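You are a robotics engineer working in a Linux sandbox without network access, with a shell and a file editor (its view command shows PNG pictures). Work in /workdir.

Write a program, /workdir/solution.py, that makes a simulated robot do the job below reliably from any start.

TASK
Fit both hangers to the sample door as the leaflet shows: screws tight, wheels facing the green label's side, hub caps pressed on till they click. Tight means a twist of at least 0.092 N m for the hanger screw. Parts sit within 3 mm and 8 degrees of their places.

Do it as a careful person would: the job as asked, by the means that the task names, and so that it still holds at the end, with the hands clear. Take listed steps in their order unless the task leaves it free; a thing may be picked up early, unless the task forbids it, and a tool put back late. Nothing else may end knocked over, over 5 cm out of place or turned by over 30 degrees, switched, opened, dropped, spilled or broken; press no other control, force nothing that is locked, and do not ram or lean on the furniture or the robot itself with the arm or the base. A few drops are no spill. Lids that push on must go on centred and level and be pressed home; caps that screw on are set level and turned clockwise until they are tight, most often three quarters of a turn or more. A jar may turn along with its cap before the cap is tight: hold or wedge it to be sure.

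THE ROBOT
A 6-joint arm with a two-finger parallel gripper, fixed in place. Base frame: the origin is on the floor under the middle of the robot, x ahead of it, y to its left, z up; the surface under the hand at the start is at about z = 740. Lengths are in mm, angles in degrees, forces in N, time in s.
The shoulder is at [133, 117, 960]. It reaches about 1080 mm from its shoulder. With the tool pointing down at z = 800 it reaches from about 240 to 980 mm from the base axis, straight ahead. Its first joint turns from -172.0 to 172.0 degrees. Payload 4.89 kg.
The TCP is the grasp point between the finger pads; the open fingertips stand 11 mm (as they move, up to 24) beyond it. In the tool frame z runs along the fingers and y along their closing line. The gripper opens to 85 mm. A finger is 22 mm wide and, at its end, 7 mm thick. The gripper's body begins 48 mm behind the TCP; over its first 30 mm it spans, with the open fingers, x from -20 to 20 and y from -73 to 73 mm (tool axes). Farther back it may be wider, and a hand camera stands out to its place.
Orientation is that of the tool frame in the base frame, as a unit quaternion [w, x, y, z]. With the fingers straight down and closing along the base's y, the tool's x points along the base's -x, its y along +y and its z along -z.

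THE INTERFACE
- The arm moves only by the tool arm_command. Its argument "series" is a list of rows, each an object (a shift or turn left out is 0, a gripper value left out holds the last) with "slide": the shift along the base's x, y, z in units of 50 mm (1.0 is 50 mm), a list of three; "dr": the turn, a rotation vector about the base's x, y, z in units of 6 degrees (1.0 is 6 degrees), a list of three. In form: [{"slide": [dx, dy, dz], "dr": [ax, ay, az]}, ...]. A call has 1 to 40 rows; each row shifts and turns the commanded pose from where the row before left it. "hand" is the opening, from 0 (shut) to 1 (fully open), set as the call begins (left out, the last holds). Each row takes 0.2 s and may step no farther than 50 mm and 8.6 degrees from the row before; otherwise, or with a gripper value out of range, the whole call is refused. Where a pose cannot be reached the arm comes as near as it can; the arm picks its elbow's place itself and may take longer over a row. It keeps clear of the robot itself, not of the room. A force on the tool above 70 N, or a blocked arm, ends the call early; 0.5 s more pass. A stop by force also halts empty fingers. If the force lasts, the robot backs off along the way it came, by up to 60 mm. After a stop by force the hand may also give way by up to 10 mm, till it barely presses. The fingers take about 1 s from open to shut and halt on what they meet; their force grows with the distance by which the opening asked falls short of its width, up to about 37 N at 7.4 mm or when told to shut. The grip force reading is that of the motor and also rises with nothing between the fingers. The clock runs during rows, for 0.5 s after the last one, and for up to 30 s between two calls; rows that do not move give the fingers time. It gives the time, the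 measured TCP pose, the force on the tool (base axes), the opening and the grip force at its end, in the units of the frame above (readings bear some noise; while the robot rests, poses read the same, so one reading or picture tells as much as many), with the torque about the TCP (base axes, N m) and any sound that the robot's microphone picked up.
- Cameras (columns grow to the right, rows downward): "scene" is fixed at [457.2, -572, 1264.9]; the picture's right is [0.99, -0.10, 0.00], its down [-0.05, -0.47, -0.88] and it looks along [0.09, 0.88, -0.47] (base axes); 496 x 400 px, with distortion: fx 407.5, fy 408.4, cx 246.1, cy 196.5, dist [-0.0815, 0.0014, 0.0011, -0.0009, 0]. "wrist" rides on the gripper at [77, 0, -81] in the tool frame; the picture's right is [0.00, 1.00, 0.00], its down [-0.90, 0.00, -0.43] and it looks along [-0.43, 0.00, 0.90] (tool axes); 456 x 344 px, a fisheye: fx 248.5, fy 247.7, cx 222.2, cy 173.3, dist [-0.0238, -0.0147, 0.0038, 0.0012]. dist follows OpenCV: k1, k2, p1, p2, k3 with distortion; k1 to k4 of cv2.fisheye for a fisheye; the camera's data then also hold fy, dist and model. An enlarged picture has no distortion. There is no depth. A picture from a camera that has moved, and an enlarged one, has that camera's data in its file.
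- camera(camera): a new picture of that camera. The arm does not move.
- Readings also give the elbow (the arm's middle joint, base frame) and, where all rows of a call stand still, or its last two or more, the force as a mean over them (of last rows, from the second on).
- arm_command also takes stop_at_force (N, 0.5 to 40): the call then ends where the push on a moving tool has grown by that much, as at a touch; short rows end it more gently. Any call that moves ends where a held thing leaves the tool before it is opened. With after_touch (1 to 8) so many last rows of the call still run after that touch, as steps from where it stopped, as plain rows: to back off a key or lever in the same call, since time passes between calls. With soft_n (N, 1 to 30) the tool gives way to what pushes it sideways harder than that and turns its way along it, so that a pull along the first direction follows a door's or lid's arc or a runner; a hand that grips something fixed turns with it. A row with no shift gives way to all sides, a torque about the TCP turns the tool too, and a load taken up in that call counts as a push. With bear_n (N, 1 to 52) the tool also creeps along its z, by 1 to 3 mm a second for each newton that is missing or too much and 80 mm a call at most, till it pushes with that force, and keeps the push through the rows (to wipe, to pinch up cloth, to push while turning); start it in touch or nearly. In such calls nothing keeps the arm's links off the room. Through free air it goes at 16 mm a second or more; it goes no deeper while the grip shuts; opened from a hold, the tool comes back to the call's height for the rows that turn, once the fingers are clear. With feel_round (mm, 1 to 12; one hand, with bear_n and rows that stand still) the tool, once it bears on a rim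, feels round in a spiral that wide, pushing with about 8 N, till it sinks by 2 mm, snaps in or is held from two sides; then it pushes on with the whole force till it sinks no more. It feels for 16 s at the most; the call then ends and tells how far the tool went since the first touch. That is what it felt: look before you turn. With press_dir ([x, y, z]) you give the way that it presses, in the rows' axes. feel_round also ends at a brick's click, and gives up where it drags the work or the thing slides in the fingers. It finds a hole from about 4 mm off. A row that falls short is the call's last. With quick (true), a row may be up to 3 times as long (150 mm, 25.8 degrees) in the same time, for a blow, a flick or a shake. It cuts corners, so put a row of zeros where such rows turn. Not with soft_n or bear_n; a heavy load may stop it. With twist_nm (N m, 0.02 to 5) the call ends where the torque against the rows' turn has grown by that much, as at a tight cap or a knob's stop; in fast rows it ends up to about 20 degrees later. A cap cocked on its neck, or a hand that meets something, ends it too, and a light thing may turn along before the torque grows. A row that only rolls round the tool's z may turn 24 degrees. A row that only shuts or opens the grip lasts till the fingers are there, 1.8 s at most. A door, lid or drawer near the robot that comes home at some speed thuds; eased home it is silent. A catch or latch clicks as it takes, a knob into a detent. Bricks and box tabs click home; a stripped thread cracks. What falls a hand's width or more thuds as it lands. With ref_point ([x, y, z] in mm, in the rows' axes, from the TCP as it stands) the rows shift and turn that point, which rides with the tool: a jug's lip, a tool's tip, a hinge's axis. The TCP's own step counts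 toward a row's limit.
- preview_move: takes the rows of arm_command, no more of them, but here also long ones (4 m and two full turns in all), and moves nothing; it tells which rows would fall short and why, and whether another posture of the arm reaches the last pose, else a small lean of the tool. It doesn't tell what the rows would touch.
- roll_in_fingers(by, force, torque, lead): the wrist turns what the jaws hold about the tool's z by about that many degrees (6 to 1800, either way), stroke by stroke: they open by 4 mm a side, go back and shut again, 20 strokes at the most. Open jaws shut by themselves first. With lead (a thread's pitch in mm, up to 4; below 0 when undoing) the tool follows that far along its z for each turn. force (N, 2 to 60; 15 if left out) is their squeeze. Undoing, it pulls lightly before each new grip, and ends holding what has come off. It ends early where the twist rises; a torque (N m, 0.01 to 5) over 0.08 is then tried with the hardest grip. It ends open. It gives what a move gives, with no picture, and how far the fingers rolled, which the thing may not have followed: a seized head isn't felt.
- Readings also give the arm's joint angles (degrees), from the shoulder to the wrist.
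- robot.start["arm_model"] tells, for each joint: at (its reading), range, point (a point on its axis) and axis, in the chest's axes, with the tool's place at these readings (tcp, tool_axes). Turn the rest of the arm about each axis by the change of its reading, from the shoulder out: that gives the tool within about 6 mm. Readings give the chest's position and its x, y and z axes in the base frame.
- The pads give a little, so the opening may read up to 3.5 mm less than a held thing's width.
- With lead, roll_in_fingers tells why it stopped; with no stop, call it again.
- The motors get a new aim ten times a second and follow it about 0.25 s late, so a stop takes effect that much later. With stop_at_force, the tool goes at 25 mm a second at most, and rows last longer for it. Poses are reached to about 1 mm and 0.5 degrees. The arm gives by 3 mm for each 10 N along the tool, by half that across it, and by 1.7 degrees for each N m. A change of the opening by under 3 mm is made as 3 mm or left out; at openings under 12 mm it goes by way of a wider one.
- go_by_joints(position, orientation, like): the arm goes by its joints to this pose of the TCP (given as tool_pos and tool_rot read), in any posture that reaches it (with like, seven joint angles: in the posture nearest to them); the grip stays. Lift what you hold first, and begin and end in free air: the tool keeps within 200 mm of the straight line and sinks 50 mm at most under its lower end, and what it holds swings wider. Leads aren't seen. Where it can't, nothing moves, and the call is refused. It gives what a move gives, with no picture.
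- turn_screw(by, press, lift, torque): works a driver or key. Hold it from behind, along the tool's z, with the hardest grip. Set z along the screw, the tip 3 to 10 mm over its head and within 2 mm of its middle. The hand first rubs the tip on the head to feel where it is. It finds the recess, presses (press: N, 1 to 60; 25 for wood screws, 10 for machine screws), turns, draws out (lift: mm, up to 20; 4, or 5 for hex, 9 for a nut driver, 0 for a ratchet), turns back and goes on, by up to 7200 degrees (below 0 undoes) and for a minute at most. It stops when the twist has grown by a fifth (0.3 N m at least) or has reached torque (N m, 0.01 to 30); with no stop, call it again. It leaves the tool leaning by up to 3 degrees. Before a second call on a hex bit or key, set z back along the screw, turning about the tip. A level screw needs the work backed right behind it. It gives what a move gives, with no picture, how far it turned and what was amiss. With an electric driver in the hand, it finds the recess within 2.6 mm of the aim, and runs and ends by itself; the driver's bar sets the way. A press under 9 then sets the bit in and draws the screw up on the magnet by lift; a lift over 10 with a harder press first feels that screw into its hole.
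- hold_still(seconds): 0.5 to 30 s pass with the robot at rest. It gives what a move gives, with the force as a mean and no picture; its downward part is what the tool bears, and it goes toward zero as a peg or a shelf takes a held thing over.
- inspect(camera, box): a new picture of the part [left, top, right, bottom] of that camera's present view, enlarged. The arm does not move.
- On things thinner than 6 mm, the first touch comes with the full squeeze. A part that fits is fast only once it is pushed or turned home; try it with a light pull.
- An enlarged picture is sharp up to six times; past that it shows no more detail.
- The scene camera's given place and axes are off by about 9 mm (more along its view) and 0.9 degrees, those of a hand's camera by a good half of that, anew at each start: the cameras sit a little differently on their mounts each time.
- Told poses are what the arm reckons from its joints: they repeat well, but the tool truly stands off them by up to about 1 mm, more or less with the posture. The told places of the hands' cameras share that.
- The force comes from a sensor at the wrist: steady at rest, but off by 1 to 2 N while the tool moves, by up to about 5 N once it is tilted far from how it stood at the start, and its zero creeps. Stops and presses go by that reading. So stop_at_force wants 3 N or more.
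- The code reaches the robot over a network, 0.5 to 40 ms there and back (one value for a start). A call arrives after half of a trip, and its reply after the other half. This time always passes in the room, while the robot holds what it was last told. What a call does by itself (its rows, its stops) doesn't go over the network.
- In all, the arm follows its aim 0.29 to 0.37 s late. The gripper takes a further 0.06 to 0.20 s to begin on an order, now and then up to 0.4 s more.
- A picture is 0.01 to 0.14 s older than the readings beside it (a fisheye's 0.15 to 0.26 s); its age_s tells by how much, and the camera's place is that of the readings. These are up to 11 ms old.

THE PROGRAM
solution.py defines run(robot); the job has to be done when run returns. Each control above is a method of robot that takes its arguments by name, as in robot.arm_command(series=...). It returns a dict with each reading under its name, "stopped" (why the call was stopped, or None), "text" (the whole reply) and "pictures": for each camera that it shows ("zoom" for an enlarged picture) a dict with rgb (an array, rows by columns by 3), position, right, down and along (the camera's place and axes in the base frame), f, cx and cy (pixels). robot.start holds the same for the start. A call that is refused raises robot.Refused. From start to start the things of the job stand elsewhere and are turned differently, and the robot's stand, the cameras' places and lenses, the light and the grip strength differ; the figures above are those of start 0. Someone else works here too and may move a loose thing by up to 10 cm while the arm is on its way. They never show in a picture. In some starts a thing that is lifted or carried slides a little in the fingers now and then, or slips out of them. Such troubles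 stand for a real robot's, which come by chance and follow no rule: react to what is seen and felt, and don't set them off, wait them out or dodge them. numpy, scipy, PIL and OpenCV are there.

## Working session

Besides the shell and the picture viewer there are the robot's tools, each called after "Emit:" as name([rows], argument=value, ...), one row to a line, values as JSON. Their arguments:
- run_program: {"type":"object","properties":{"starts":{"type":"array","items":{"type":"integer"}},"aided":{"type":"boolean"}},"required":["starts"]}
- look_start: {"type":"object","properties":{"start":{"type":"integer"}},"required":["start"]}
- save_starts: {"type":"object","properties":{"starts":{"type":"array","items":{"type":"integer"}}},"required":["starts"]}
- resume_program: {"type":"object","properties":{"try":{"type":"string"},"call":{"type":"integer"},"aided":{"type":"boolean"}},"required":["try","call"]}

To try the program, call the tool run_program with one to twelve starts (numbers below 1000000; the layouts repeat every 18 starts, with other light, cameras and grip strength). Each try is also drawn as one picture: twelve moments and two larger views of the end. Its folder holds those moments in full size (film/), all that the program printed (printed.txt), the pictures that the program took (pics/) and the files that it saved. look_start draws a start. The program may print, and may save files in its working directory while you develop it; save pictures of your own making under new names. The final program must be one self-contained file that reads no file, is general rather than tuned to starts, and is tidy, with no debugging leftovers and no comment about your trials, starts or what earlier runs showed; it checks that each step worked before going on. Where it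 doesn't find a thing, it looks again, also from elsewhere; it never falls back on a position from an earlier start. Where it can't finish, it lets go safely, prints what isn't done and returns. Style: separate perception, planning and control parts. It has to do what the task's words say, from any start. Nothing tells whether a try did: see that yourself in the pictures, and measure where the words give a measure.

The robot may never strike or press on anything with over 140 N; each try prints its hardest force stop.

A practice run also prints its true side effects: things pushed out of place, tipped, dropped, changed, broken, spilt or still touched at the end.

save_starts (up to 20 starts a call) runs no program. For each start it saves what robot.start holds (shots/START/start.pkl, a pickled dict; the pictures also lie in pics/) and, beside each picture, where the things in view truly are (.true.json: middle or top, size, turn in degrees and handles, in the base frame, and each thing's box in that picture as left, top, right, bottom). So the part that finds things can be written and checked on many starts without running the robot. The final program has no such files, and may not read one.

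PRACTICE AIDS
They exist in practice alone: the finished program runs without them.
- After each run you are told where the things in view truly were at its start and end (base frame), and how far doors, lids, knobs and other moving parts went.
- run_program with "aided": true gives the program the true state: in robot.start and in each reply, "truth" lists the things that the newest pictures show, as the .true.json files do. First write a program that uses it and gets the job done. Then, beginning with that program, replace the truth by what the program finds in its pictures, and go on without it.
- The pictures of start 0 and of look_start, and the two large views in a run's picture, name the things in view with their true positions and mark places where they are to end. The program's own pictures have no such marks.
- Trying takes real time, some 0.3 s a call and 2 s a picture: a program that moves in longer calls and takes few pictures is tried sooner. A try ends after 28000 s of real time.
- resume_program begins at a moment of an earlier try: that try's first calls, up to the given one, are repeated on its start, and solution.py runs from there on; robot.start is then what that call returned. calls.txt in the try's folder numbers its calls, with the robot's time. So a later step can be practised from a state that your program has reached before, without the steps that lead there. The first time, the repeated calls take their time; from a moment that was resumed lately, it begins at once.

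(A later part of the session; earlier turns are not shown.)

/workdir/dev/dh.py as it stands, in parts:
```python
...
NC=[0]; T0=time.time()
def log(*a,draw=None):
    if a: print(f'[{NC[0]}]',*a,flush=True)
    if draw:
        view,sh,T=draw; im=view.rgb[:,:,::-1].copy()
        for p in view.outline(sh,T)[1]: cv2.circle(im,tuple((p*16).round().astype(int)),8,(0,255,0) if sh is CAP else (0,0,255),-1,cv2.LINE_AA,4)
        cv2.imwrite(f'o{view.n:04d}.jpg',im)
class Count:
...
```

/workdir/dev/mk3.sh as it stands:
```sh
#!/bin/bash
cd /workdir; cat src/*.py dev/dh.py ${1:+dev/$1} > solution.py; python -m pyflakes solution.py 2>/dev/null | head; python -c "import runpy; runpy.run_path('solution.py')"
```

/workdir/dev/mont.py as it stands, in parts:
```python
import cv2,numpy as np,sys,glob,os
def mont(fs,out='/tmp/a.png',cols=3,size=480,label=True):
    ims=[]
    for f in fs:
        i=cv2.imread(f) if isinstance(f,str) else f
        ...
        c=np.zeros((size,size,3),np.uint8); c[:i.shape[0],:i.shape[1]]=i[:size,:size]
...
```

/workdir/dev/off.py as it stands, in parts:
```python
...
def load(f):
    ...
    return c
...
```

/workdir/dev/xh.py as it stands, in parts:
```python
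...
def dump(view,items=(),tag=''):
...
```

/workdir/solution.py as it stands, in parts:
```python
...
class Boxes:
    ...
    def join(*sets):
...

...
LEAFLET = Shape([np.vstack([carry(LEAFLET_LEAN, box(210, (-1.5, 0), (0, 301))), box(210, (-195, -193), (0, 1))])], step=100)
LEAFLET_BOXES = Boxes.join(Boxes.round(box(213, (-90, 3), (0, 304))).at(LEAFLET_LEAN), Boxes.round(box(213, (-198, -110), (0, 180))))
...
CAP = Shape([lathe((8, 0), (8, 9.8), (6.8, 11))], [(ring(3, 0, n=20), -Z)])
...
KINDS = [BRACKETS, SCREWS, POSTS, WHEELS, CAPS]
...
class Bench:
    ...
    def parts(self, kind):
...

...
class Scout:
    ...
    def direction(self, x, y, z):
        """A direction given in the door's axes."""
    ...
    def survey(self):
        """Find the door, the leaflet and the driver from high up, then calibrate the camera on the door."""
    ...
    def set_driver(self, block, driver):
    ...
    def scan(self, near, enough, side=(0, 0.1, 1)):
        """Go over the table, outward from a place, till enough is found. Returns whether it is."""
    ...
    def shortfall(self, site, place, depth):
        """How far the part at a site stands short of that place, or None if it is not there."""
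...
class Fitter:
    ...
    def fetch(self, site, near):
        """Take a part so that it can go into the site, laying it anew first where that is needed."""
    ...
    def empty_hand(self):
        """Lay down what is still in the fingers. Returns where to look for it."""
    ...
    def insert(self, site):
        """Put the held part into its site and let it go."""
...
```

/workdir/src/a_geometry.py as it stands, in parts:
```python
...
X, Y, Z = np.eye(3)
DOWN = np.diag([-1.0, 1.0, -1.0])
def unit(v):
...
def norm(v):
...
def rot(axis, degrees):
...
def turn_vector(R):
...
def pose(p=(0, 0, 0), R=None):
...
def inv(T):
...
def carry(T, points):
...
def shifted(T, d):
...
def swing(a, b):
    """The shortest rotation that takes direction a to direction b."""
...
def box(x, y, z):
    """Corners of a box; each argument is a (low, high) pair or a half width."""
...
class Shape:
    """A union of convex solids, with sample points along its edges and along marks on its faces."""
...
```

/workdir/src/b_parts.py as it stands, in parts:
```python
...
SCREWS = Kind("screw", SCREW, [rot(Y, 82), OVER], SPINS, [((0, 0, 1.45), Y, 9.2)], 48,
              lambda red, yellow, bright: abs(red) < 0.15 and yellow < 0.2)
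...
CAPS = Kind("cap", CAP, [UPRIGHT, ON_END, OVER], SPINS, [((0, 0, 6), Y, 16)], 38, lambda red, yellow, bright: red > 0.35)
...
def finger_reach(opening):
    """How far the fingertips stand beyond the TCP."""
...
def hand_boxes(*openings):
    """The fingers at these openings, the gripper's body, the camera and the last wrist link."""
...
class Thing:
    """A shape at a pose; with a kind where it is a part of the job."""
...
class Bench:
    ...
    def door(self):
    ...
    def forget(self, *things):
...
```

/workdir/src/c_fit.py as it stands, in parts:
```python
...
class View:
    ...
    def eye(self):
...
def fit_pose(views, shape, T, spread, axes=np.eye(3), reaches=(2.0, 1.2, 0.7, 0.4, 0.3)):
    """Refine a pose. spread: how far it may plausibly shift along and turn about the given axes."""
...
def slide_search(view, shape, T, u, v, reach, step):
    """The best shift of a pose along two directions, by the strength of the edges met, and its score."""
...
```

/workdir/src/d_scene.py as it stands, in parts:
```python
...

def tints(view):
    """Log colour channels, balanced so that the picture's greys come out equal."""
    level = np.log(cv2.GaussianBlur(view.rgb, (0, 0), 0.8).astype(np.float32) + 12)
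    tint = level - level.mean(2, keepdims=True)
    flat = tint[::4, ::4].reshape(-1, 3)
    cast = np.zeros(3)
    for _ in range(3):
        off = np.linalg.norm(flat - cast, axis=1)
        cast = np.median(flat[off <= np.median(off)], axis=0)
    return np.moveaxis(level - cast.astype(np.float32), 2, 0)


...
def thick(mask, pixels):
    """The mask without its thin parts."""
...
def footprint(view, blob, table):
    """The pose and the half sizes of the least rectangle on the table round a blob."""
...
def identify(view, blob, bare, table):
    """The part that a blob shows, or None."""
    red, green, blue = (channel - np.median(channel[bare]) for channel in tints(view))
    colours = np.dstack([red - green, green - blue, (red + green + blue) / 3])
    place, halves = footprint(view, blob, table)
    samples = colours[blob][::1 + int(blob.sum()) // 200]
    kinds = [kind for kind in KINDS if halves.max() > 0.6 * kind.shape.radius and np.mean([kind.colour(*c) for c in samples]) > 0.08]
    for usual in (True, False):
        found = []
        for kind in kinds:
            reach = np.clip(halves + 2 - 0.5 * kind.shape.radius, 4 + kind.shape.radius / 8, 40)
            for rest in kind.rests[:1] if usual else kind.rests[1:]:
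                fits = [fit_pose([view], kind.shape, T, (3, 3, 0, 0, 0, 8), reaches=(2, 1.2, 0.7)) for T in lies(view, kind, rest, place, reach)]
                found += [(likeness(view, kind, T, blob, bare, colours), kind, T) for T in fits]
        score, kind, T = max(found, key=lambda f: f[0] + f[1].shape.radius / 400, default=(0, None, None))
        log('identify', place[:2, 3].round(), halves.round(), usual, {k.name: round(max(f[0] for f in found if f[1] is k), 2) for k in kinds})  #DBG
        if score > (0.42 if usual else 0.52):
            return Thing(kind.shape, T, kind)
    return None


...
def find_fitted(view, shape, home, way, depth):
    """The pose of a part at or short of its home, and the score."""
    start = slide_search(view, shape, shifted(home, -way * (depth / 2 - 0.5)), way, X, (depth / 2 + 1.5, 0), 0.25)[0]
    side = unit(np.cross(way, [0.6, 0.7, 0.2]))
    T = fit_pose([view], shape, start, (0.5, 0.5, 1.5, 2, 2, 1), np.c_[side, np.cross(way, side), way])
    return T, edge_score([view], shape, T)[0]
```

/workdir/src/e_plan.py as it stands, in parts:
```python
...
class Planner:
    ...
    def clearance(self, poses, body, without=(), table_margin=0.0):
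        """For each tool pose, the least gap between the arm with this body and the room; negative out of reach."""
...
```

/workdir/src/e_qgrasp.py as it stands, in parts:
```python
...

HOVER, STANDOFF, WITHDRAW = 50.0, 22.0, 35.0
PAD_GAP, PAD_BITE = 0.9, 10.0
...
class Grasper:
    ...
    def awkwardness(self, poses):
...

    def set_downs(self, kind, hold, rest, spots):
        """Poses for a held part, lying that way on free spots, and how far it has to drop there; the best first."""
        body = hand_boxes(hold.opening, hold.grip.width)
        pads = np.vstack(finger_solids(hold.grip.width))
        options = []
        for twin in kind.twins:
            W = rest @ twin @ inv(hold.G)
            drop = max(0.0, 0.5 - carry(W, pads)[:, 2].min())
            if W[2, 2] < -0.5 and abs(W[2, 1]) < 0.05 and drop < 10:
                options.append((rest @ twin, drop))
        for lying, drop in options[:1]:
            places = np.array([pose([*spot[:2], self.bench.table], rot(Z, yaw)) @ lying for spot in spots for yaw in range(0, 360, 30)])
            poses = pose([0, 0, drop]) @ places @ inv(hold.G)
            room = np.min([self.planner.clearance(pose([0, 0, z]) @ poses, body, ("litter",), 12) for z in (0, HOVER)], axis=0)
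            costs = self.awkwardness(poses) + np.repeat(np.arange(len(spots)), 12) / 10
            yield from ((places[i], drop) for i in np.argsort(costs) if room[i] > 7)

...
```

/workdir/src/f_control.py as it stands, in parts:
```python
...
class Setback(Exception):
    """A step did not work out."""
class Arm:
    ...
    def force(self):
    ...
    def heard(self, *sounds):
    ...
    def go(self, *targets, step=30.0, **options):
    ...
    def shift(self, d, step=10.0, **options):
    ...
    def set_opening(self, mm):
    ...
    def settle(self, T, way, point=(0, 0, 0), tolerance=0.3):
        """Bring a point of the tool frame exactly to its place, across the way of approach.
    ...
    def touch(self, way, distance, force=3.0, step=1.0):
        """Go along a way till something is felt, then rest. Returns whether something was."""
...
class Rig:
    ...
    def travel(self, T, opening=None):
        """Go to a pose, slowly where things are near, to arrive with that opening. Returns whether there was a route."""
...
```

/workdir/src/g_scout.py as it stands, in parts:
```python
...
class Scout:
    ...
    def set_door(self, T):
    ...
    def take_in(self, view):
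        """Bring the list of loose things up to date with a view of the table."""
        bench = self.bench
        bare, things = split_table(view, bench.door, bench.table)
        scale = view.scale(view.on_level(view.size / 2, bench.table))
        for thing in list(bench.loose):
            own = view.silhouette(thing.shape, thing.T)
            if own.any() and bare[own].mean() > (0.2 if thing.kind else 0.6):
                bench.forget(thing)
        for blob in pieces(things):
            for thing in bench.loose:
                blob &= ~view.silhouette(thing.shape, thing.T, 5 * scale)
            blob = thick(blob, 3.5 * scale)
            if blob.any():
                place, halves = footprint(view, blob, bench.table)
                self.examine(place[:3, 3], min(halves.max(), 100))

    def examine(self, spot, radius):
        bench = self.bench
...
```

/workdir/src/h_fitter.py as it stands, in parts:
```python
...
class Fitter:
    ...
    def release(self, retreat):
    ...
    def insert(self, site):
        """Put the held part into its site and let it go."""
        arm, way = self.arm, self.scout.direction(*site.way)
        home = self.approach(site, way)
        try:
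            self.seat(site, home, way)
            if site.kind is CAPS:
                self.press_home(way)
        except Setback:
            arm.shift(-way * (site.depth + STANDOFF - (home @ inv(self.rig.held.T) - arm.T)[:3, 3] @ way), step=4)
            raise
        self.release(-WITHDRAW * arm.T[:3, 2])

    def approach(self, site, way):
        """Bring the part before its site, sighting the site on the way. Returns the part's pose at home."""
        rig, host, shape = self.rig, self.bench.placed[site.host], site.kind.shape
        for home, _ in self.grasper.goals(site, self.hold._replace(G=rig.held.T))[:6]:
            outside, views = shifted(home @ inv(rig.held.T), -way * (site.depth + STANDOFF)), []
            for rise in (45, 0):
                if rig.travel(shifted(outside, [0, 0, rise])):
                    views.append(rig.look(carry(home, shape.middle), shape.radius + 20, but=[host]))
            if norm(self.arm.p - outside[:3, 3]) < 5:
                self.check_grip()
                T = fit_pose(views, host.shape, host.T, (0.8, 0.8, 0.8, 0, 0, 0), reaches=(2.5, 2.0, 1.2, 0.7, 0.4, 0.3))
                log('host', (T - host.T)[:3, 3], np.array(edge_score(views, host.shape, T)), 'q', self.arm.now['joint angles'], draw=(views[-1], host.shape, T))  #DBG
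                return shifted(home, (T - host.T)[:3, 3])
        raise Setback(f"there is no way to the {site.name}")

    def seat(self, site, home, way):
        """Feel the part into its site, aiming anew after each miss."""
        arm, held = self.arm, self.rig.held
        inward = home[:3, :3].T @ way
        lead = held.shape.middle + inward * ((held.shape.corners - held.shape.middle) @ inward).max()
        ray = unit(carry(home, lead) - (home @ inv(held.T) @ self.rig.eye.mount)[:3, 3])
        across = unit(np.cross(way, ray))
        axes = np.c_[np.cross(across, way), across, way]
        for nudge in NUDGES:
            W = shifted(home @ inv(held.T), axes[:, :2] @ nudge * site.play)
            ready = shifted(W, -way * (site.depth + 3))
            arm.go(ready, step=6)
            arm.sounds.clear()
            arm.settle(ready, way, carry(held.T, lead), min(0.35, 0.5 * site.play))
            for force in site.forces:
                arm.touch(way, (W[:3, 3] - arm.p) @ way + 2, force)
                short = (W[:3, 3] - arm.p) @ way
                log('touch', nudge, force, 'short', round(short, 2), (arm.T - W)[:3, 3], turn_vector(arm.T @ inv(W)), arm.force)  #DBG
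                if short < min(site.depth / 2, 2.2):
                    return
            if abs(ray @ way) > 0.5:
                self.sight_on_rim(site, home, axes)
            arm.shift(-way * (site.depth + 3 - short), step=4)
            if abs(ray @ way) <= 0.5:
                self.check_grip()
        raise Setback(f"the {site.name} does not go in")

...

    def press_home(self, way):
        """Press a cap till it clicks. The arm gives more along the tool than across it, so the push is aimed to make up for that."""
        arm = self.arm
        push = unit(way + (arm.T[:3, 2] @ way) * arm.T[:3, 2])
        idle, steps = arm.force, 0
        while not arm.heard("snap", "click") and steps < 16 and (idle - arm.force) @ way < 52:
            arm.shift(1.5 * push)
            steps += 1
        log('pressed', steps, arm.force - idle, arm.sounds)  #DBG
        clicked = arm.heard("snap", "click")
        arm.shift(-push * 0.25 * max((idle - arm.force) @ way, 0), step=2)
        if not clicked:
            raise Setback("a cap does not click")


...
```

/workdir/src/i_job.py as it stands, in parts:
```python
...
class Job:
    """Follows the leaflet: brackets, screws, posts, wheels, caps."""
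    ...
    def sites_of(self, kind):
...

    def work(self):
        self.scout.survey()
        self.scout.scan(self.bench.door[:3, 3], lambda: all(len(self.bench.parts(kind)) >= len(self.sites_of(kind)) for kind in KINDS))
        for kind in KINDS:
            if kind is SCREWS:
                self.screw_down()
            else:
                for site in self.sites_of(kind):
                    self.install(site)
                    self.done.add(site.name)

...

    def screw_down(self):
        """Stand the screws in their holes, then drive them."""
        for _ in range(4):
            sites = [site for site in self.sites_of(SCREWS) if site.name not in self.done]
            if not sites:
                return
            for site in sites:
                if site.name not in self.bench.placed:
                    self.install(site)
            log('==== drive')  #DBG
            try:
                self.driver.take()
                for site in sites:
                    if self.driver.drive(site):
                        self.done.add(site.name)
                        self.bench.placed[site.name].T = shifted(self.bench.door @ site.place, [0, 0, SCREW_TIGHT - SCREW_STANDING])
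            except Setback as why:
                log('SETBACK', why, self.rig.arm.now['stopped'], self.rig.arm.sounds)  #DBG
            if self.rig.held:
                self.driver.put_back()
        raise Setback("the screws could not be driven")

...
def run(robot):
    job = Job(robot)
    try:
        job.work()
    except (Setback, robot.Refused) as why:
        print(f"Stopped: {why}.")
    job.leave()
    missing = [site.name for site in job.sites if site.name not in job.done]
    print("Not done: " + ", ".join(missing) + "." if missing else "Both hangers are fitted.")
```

View /tmp/a.png

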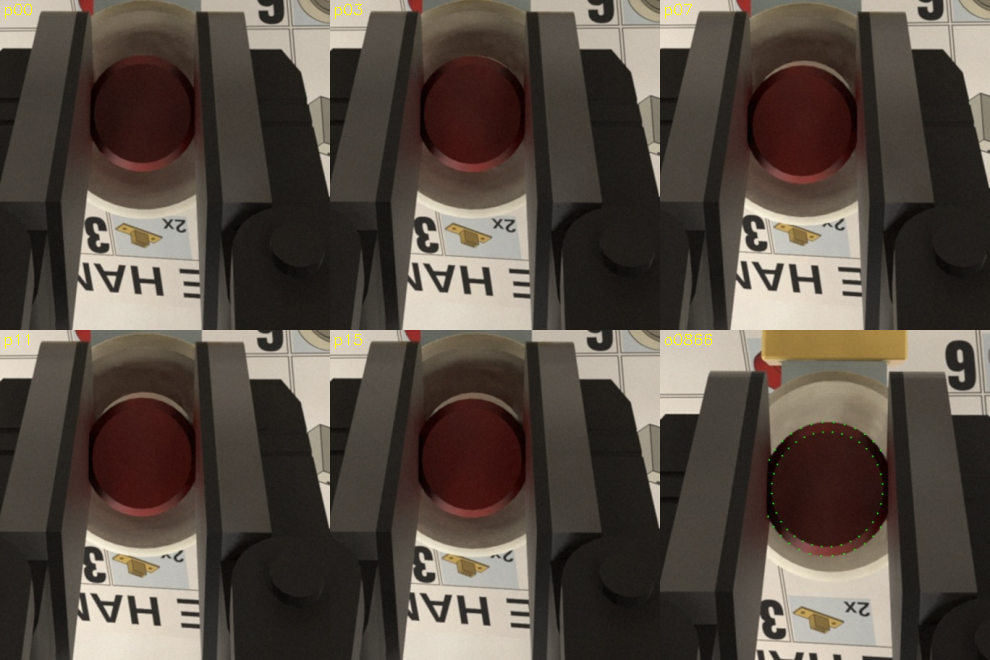

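```bash
cd /workdir
python - <<'E'
p='src/h_fitter.py'; s=open(p).read()
s=s.replace("""            self.seat(site, home, way)
            if site.kind is CAPS:
                self.press_home(way)
        except Setback:
            arm.shift(-way * (site.depth + STANDOFF - (home @ inv(self.rig.held.T) - arm.T)[:3, 3] @ way), step=4)
            raise
        self.release(-WITHDRAW * arm.T[:3, 2])
""","""            self.seat(site, home, way)
        except Setback:
            arm.shift(-way * (site.depth + STANDOFF - (home @ inv(self.rig.held.T) - arm.T)[:3, 3] @ way), step=4)
            raise
        self.release(-WITHDRAW * arm.T[:3, 2])
        return home
""")
a=s.index("    def press_home(self, way):"); b=s.index("\n\n# ====",a)
s=s[:a]+'''    def press(self, point, way, force):
        """Press on a point with the shut fingertips till there is a click or that force. Returns whether it clicked.

        The arm gives more along the tool than across it, so the push is aimed to make up for that."""
        rig, arm = self.rig, self.arm
        arm.set_opening(0)
        W = next((W for W in self.grasper.pokes(point, way, arm.T) if rig.travel(shifted(W, -way * POKE_STANDOFF))), None)
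        if W is None:
            raise Setback("there is no way to press a part home")
        arm.sounds.clear()
        arm.settle(shifted(W, -way * POKE_STANDOFF), way, tolerance=0.6)
        idle, push = arm.force, unit(way + (W[:3, 2] @ way) * W[:3, 2])
        arm.touch(way, POKE_STANDOFF + 6, 4)
        log('poke', (arm.T - W)[:3, 3], turn_vector(W @ inv(pose(R=DOWN))), arm.force - idle)  #DBG
        while not arm.heard("snap", "click") and (idle - arm.force) @ way < force and (arm.p - W[:3, 3]) @ way < 9:
            if arm.shift(2 * push):
                break
        log('pressed', (arm.T - W)[:3, 3], arm.force - idle, arm.sounds)  #DBG
        clicked = arm.heard("snap", "click")
        arm.shift(-push * 0.25 * max((idle - arm.force) @ way, 0), step=3)
        arm.go(shifted(W, -way * POKE_STANDOFF), step=5)
        return clicked
'''+s[b:]
s=s.replace("""                T = fit_pose(views, host.shape, host.T, (0.8, 0.8, 0.8, 0, 0, 0), reaches=(2.5, 2.0, 1.2, 0.7, 0.4, 0.3))
""","""                axes = swing(Z, carry(home, shape.middle) - views[-1].eye)
                T = fit_pose(views, host.shape, host.T, (0.8, 0.8, 0, 0, 0, 0), axes, (2.5, 2.0, 1.2, 0.7, 0.4, 0.3))
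""")
s=s.replace("if short < min(site.depth / 2, 2.2):","if short < min(site.depth / 2.7, 2.2):")
open(p,'w').write(s)

p='src/e_qgrasp.py'; s=open(p).read()
s=s.replace("HOVER, STANDOFF, WITHDRAW = 50.0, 22.0, 35.0","HOVER, STANDOFF, WITHDRAW, POKE_STANDOFF = 50.0, 22.0, 35.0, 14.0")
s=s.replace('''    def set_downs(self''','''    def pokes(self, point, way, now):
        """Tool poses that have the foremost edge of the shut fingertips at a point, the best first."""
        level = abs(way[2]) < 0.5
        sides = [unit(np.cross(way, Z))] if level else [rot(Z, a) @ X for a in range(0, 360, 30)]
        poses = []
        for side, lean, sign in itertools.product(sides, (38, 50, 62, 74) if level else (20,), (1, -1)):
            z = rot(side, -lean) @ way
            R = np.c_[np.cross(sign * side, z), sign * side, z]
            poses.append(pose(point - R @ [11 * np.sign(R[:, 0] @ way), 0, finger_reach(0)], R))
        poses = np.array(poses)
        room = self.planner.clearance(pose(-way * POKE_STANDOFF) @ poses, hand_boxes(0))
        costs = self.awkwardness(poses) + np.array([norm(turn_vector(W @ inv(now))) for W in poses]) / 40
        return [poses[i] for i in np.argsort(costs) if room[i] > 2]

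    def set_downs(self''')
open(p,'w').write(s)

p='src/d_scene.py'; s=open(p).read()
s=s.replace("""    side = unit(np.cross(way, [0.6, 0.7, 0.2]))
    T = fit_pose([view], shape, start, (0.5, 0.5, 1.5, 2, 2, 1), np.c_[side, np.cross(way, side), way])""",
"""    side = unit(np.cross(way, home[:3, 3] - view.eye))
    T = fit_pose([view], shape, start, (0.5, 0, 1.5, 2, 2, 1), np.c_[side, np.cross(way, side), way])""")
s=s.replace("""        place, halves = footprint(view, blob, table)
        found.append(Thing(Shape([box(*np.maximum(halves - 1, 1), (0, min(30, 2.2 * halves.min())))], step=100), place))
""","""        place, halves = footprint(view, blob, table)
        if halves.min() > SLIVER:
            found.append(Thing(Shape([box(*halves - 1, (0, min(30, 2.2 * halves.min())))], step=100), place))
""")
s=s.replace('''def tints(view):''','''SLIVER = 4.3


def tints(view):''').replace("=====\n\nSLIVER","=====\n\nSLIVER")
open(p,'w').write(s)

p='src/g_scout.py'; s=open(p).read()
s=s.replace("""            if own.any() and bare[own].mean() > (0.2 if thing.kind else 0.6):
                bench.forget(thing)
""","""            if own.any() and bare[own].mean() > (0.2 if thing.kind else 0.6):
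                if not thing.kind or slide_search(view, thing.shape, thing.T, X, Y, 2.5, 0.5)[1] < 0.42:
                    bench.forget(thing)
""")
s=s.replace("""            blob = thick(blob, 3.5 * scale)
            if blob.any():
                place, halves = footprint(view, blob, bench.table)
                self.examine(place[:3, 3], min(halves.max(), 100))
""","""            blob = thick(blob, 3.5 * scale)
            if blob.any():
                place, halves = footprint(view, blob, bench.table)
                if halves.min() > SLIVER:
                    self.examine(place[:3, 3], min(halves.max(), 100))
""")
open(p,'w').write(s)
E
cat > dev/x21.py <<'E'
import base64
def run(robot):
    robot=Count(robot); st=pickle.loads(base64.b64decode(START)); now=robot.start; robot.start=st
    job=Job(robot); rig=job.rig; arm=rig.arm; arm.now=now; sc=job.scout; b=job.bench
    rig.eye.mount=rig.eye.told@pose([3.05,-2.96,3.16]); b.table=740.34
    sc.set_door(pose([584.79,209.87,842.14],rot(Z,90)))
    for s in job.sites:
        if s.kind is not CAPS and s.kind is not SCREWS: b.placed[s.name]=Thing(s.kind.shape,b.door@s.place,s.kind)
    site=job.sites[-2]; home=shifted(b.door@site.place,[-.17,.5,-.6])
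    def pic(n):
        p=robot.inspect(camera='wrist',box=[150,130,295,275])['pictures']['zoom']; cv2.imwrite(f'p{n:02d}.jpg',p['rgb'][:,:,::-1])
    arm.set_opening(28); pic(0); arm.shift(-WITHDRAW*arm.T[:3,2],step=7); pic(1)
    log(job.fitter.press(carry(home,[0,0,11]),X.copy(),55)); pic(2)
    arm.set_opening(40); pic(3)
E
python - <<'E'
import pickle,base64
st=pickle.load(open('/workdir/shots/2/start.pkl','rb')); st.pop('truth',None); st['pictures']={'wrist':dict(st['pictures']['wrist'])}
import numpy as np
st['pictures']['wrist']['rgb']=np.zeros(st['pictures']['wrist']['rgb'].shape[:2]+(0,),np.uint8)
open('/workdir/dev/x21.py','a').write('START=%r\n'%base64.b64encode(pickle.dumps(st)))
E
dev/mk3.sh x21.py
```

```text
(no output)
```

Emit:
resume_program(try="runs/040_start2", call=871)

```text
start 2: the program ran to its end; ended at 1273 s after 21 calls; force stops 0; side effects: none; picture: runs/042_start2/film.png
truly, at the start (base frame, mm): hanger bracket middle [555.0, 429.0, 753.0], turned 4.0 degrees; axle post middle [670.0, 418.0, 755.0], turned 43.0 degrees; nylon wheel middle [405.0, -31.0, 745.0], turned 131.0 degrees; hanger bracket middle [620.0, 513.0, 753.0], turned -60.0 degrees; axle post middle [509.0, 154.0, 755.0], turned 47.0 degrees; hanger screw middle [384.0, 55.0, 743.0], turned 45.0 degrees; hanger screw middle [409.0, 87.0, 743.0], turned 139.0 degrees; hub cap middle [513.0, 31.0, 745.0], turned -68.0 degrees; hanger screw middle [449.0, 111.0, 744.0], turned -75.0 degrees; hub cap middle [376.0, 253.0, 745.0], turned -39.0 degrees; electric cross screwdriver middle [749.0, -76.0, 899.0], turned -105.0 degrees; screw block middle [520.0, -60.0, 750.0], turned -90.0 degrees; way bar (green end pushed in: it drives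 in; red: o middle [744.0, -74.0, 848.0], slid to 5.0 (shut -5.0, open 5.0); rubber door stop middle [535.0, -260.0, 750.0], turned -90.0 degrees; tool block middle [750.0, -76.0, 775.0], turned -105.0 degrees; pull handle middle [660.0, -260.0, 750.0], turned -2.0 degrees
truly, at the end (base frame, mm): hanger bracket middle [585.0, 325.0, 855.0], turned -90.0 degrees; axle post middle [574.0, 325.0, 872.0], turned -90.0 degrees; nylon wheel middle [570.0, 95.0, 888.0], turned 89.0 degrees; hanger bracket middle [585.0, 95.0, 855.0], turned -90.0 degrees; axle post middle [573.0, 95.0, 872.0], turned -90.0 degrees; nylon wheel middle [571.0, 325.0, 888.0], turned -90.0 degrees; hanger screw middle [585.0, 67.0, 839.0], turned -113.0 degrees; hanger screw middle [585.0, 123.0, 839.0], turned 44.0 degrees; hanger screw middle [585.0, 297.0, 839.0], turned -103.0 degrees; hanger screw middle [585.0, 353.0, 839.0], turned 74.0 degrees; hub cap middle [560.0, 325.0, 889.0], turned -90.0 degrees; hanger leaflet middle [864.0, 293.0, 873.0], turned -76.0 degrees; screw block middle [520.0, -60.0, 750.0], turned -90.0 degrees
truly, parts that move: way bar (green end pushed in: it drives in; red: o slides from -5 (shut) to 5 (open) mm: 5 at the start, 5 to 5 on the way, 5 at the end
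[10] poke [-0.59  0.13 -0.11] [  0. -52.   0.] [-0.21  0.13  0.29]
[16]    ! arm_command None ['heard: snap']
[16] pressed [3.21 0.53 0.49] [-22.2  -1.8   9.2] ['heard: snap']
[18] True
```

```bash
cd /workdir/runs/042_start2 && python ../../dev/mont.py 4 250 p0*.jpg
```

```text
(no output)
```

View /tmp/a.png

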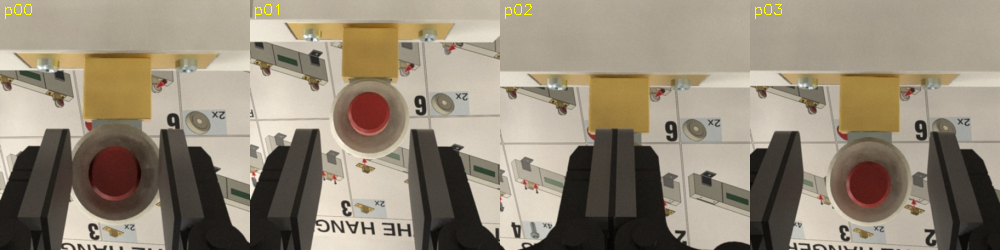

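```bash
cd /workdir && python - <<'E'
p='src/i_job.py'; s=open(p).read()
a=s.index("    def work(self):"); b=s.index("    def screw_down(self):")
s=s[:a]+'''    def look_round(self):
        self.scout.survey()
        self.scout.scan(self.bench.door[:3, 3], lambda: all(len(self.bench.parts(kind)) >= len(self.sites_of(kind)) for kind in KINDS))

    def assemble(self):
        for kind in KINDS:
            if kind is SCREWS:
                self.screw_down()
            for site in self.sites_of(kind):
                if site.name not in self.done:
                    self.install(site)
                    self.done.add(site.name)

    def install(self, site):
        """Fit a part at a site, and see that it sits there."""
        near = carry(self.bench.door, site.place[:3, 3])
        for _ in range(10):
            try:
                log('==== install', site.name)  #DBG
                self.fitter.fetch(site, near)
                home = self.fitter.insert(site)
                if self.secure(site, home):
                    return
            except Setback as why:
                log('SETBACK', why, self.rig.arm.now['stopped'], self.rig.arm.sounds)  #DBG
                if self.rig.held:
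                    near = self.fitter.empty_hand()
        raise Setback(f"the {site.name} could not be fitted")

    def secure(self, site, home):
        """Press a part that was let go at its site where it needs that. Returns whether it is seen to sit there."""
        way, clicked = self.scout.direction(*site.way), site.kind is not CAPS
        self.bench.placed[site.name] = Thing(site.kind.shape, self.bench.door @ site.place, site.kind)
        for _ in range(4):
            clicked = clicked or self.fitter.press(carry(home, [0, 0, CAP.corners[:, 2].max()]), way, 55)
            short = self.scout.shortfall(site, site.place, site.depth)
            if short is None:
                break
            if clicked:
                return True
        del self.bench.placed[site.name]
        return False

'''+s[b:]
s=s.replace("""        job.work()
""","""        job.look_round()
        job.assemble()
""")
s=s.replace("""        for _ in range(4):
            sites = [site for site in self.sites_of(SCREWS) if site.name not in self.done]
            if not sites:
                return
""","""        for _ in range(4):
            sites = [site for site in self.sites_of(SCREWS) if site.name not in self.done]
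            if not sites:
                return
""")
open(p,'w').write(s)
E
cat >> dev/dh.py <<'E'
import re as _re
_print=print
def print(*a,**k):
    _print(_re.sub(r'np\.float\d+\(([^)]*)\)|array\(([^)]*)\)',lambda m:m.group(1) or m.group(2),' '.join(map(str,a))),flush=True)
def _dump(job):
    b=job.bench; st={k:v for k,v in job.start.items() if k!='truth'}; w=dict(st['pictures']['wrist']); w['rgb']=np.zeros(w['rgb'].shape[:2]+(0,),np.uint8); st['pictures']={'wrist':w}
    pickle.dump(dict(start=st,mount=job.rig.eye.mount,table=b.table,placed={k:t.T for k,t in b.placed.items()},loose=[(t.kind and t.kind.name,t.T,None if t.kind else t.shape.corners) for t in b.loose],done=job.done),open(f's{NC[0]:04d}.pkl','wb'))
_ji=Job.__init__
def _init(self,robot):
    _ji(self,robot); self.start=robot.start; JOB[:]=[self]
JOB=[]; Job.__init__=_init
_log=log
def log(*a,draw=None):
    if a and str(a[0]).startswith('====') and not JOB[0].rig.held: _dump(JOB[0])
    _log(*a,draw=draw)
def restore(robot,d):
    now=robot.start; robot.start=d['start']; job=Job(robot); job.rig.arm.now=now; job.rig.arm.resting=False; b=job.bench; K={k.name:k for k in KINDS}
    job.rig.eye.mount=d['mount']; b.table=d['table']; P=d['placed']; job.scout.set_door(P['door']); job.scout.set_driver(P['block'],P['driver'])
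    b.placed['leaflet']=Thing(LEAFLET,P['leaflet'],boxes=LEAFLET_BOXES); job.done=d['done']
    for s in job.sites:
        if s.name in P: b.placed[s.name]=Thing(s.kind.shape,P[s.name],s.kind)
    b.loose=[Thing(K[k].shape,T,K[k]) if k else Thing(Shape([c],step=100),T) for k,T,c in d['loose']]
    return job
E
cat > dev/res.sh <<'E'
#!/bin/bash
# res.sh RUN CALL [xN.py]: solution.py that goes on from the state saved at that call (xN.py may define go(job))
cd /workdir; python - "$@" <<'P'
import sys,base64
d=open(f'runs/{sys.argv[1]}/s{int(sys.argv[2]):04d}.pkl','rb').read()
open('dev/_r.py','w').write(f'''
import base64
def go(job): job.assemble()
def run(robot):
    NC[0]={int(sys.argv[2])}; job=restore(Count(robot),pickle.loads(base64.b64decode({base64.b64encode(d)!r})))
    try: go(job)
    except Setback as why: log('STOPPED',why)
    log('done',len(job.done))
'''+(open('dev/'+sys.argv[3]).read() if len(sys.argv)>3 else ''))
P
dev/mk3.sh _r.py
E
chmod +x dev/res.sh; cat > dev/sum.sh <<'E'
#!/bin/bash
# sum.sh RUNDIR...: the notable lines of the logs
for d in "$@"; do echo "## $d"; grep -E "SETBACK|STOPPED|Stopped|Not done|Both|real|Error|Traceback|  ! (arm|hold)" $d/printed.txt | grep -v "heard: snap'\]$" | cut -c1-150; done
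E
chmod +x dev/sum.sh; dev/mk3.sh
```

```text
(no output)
```

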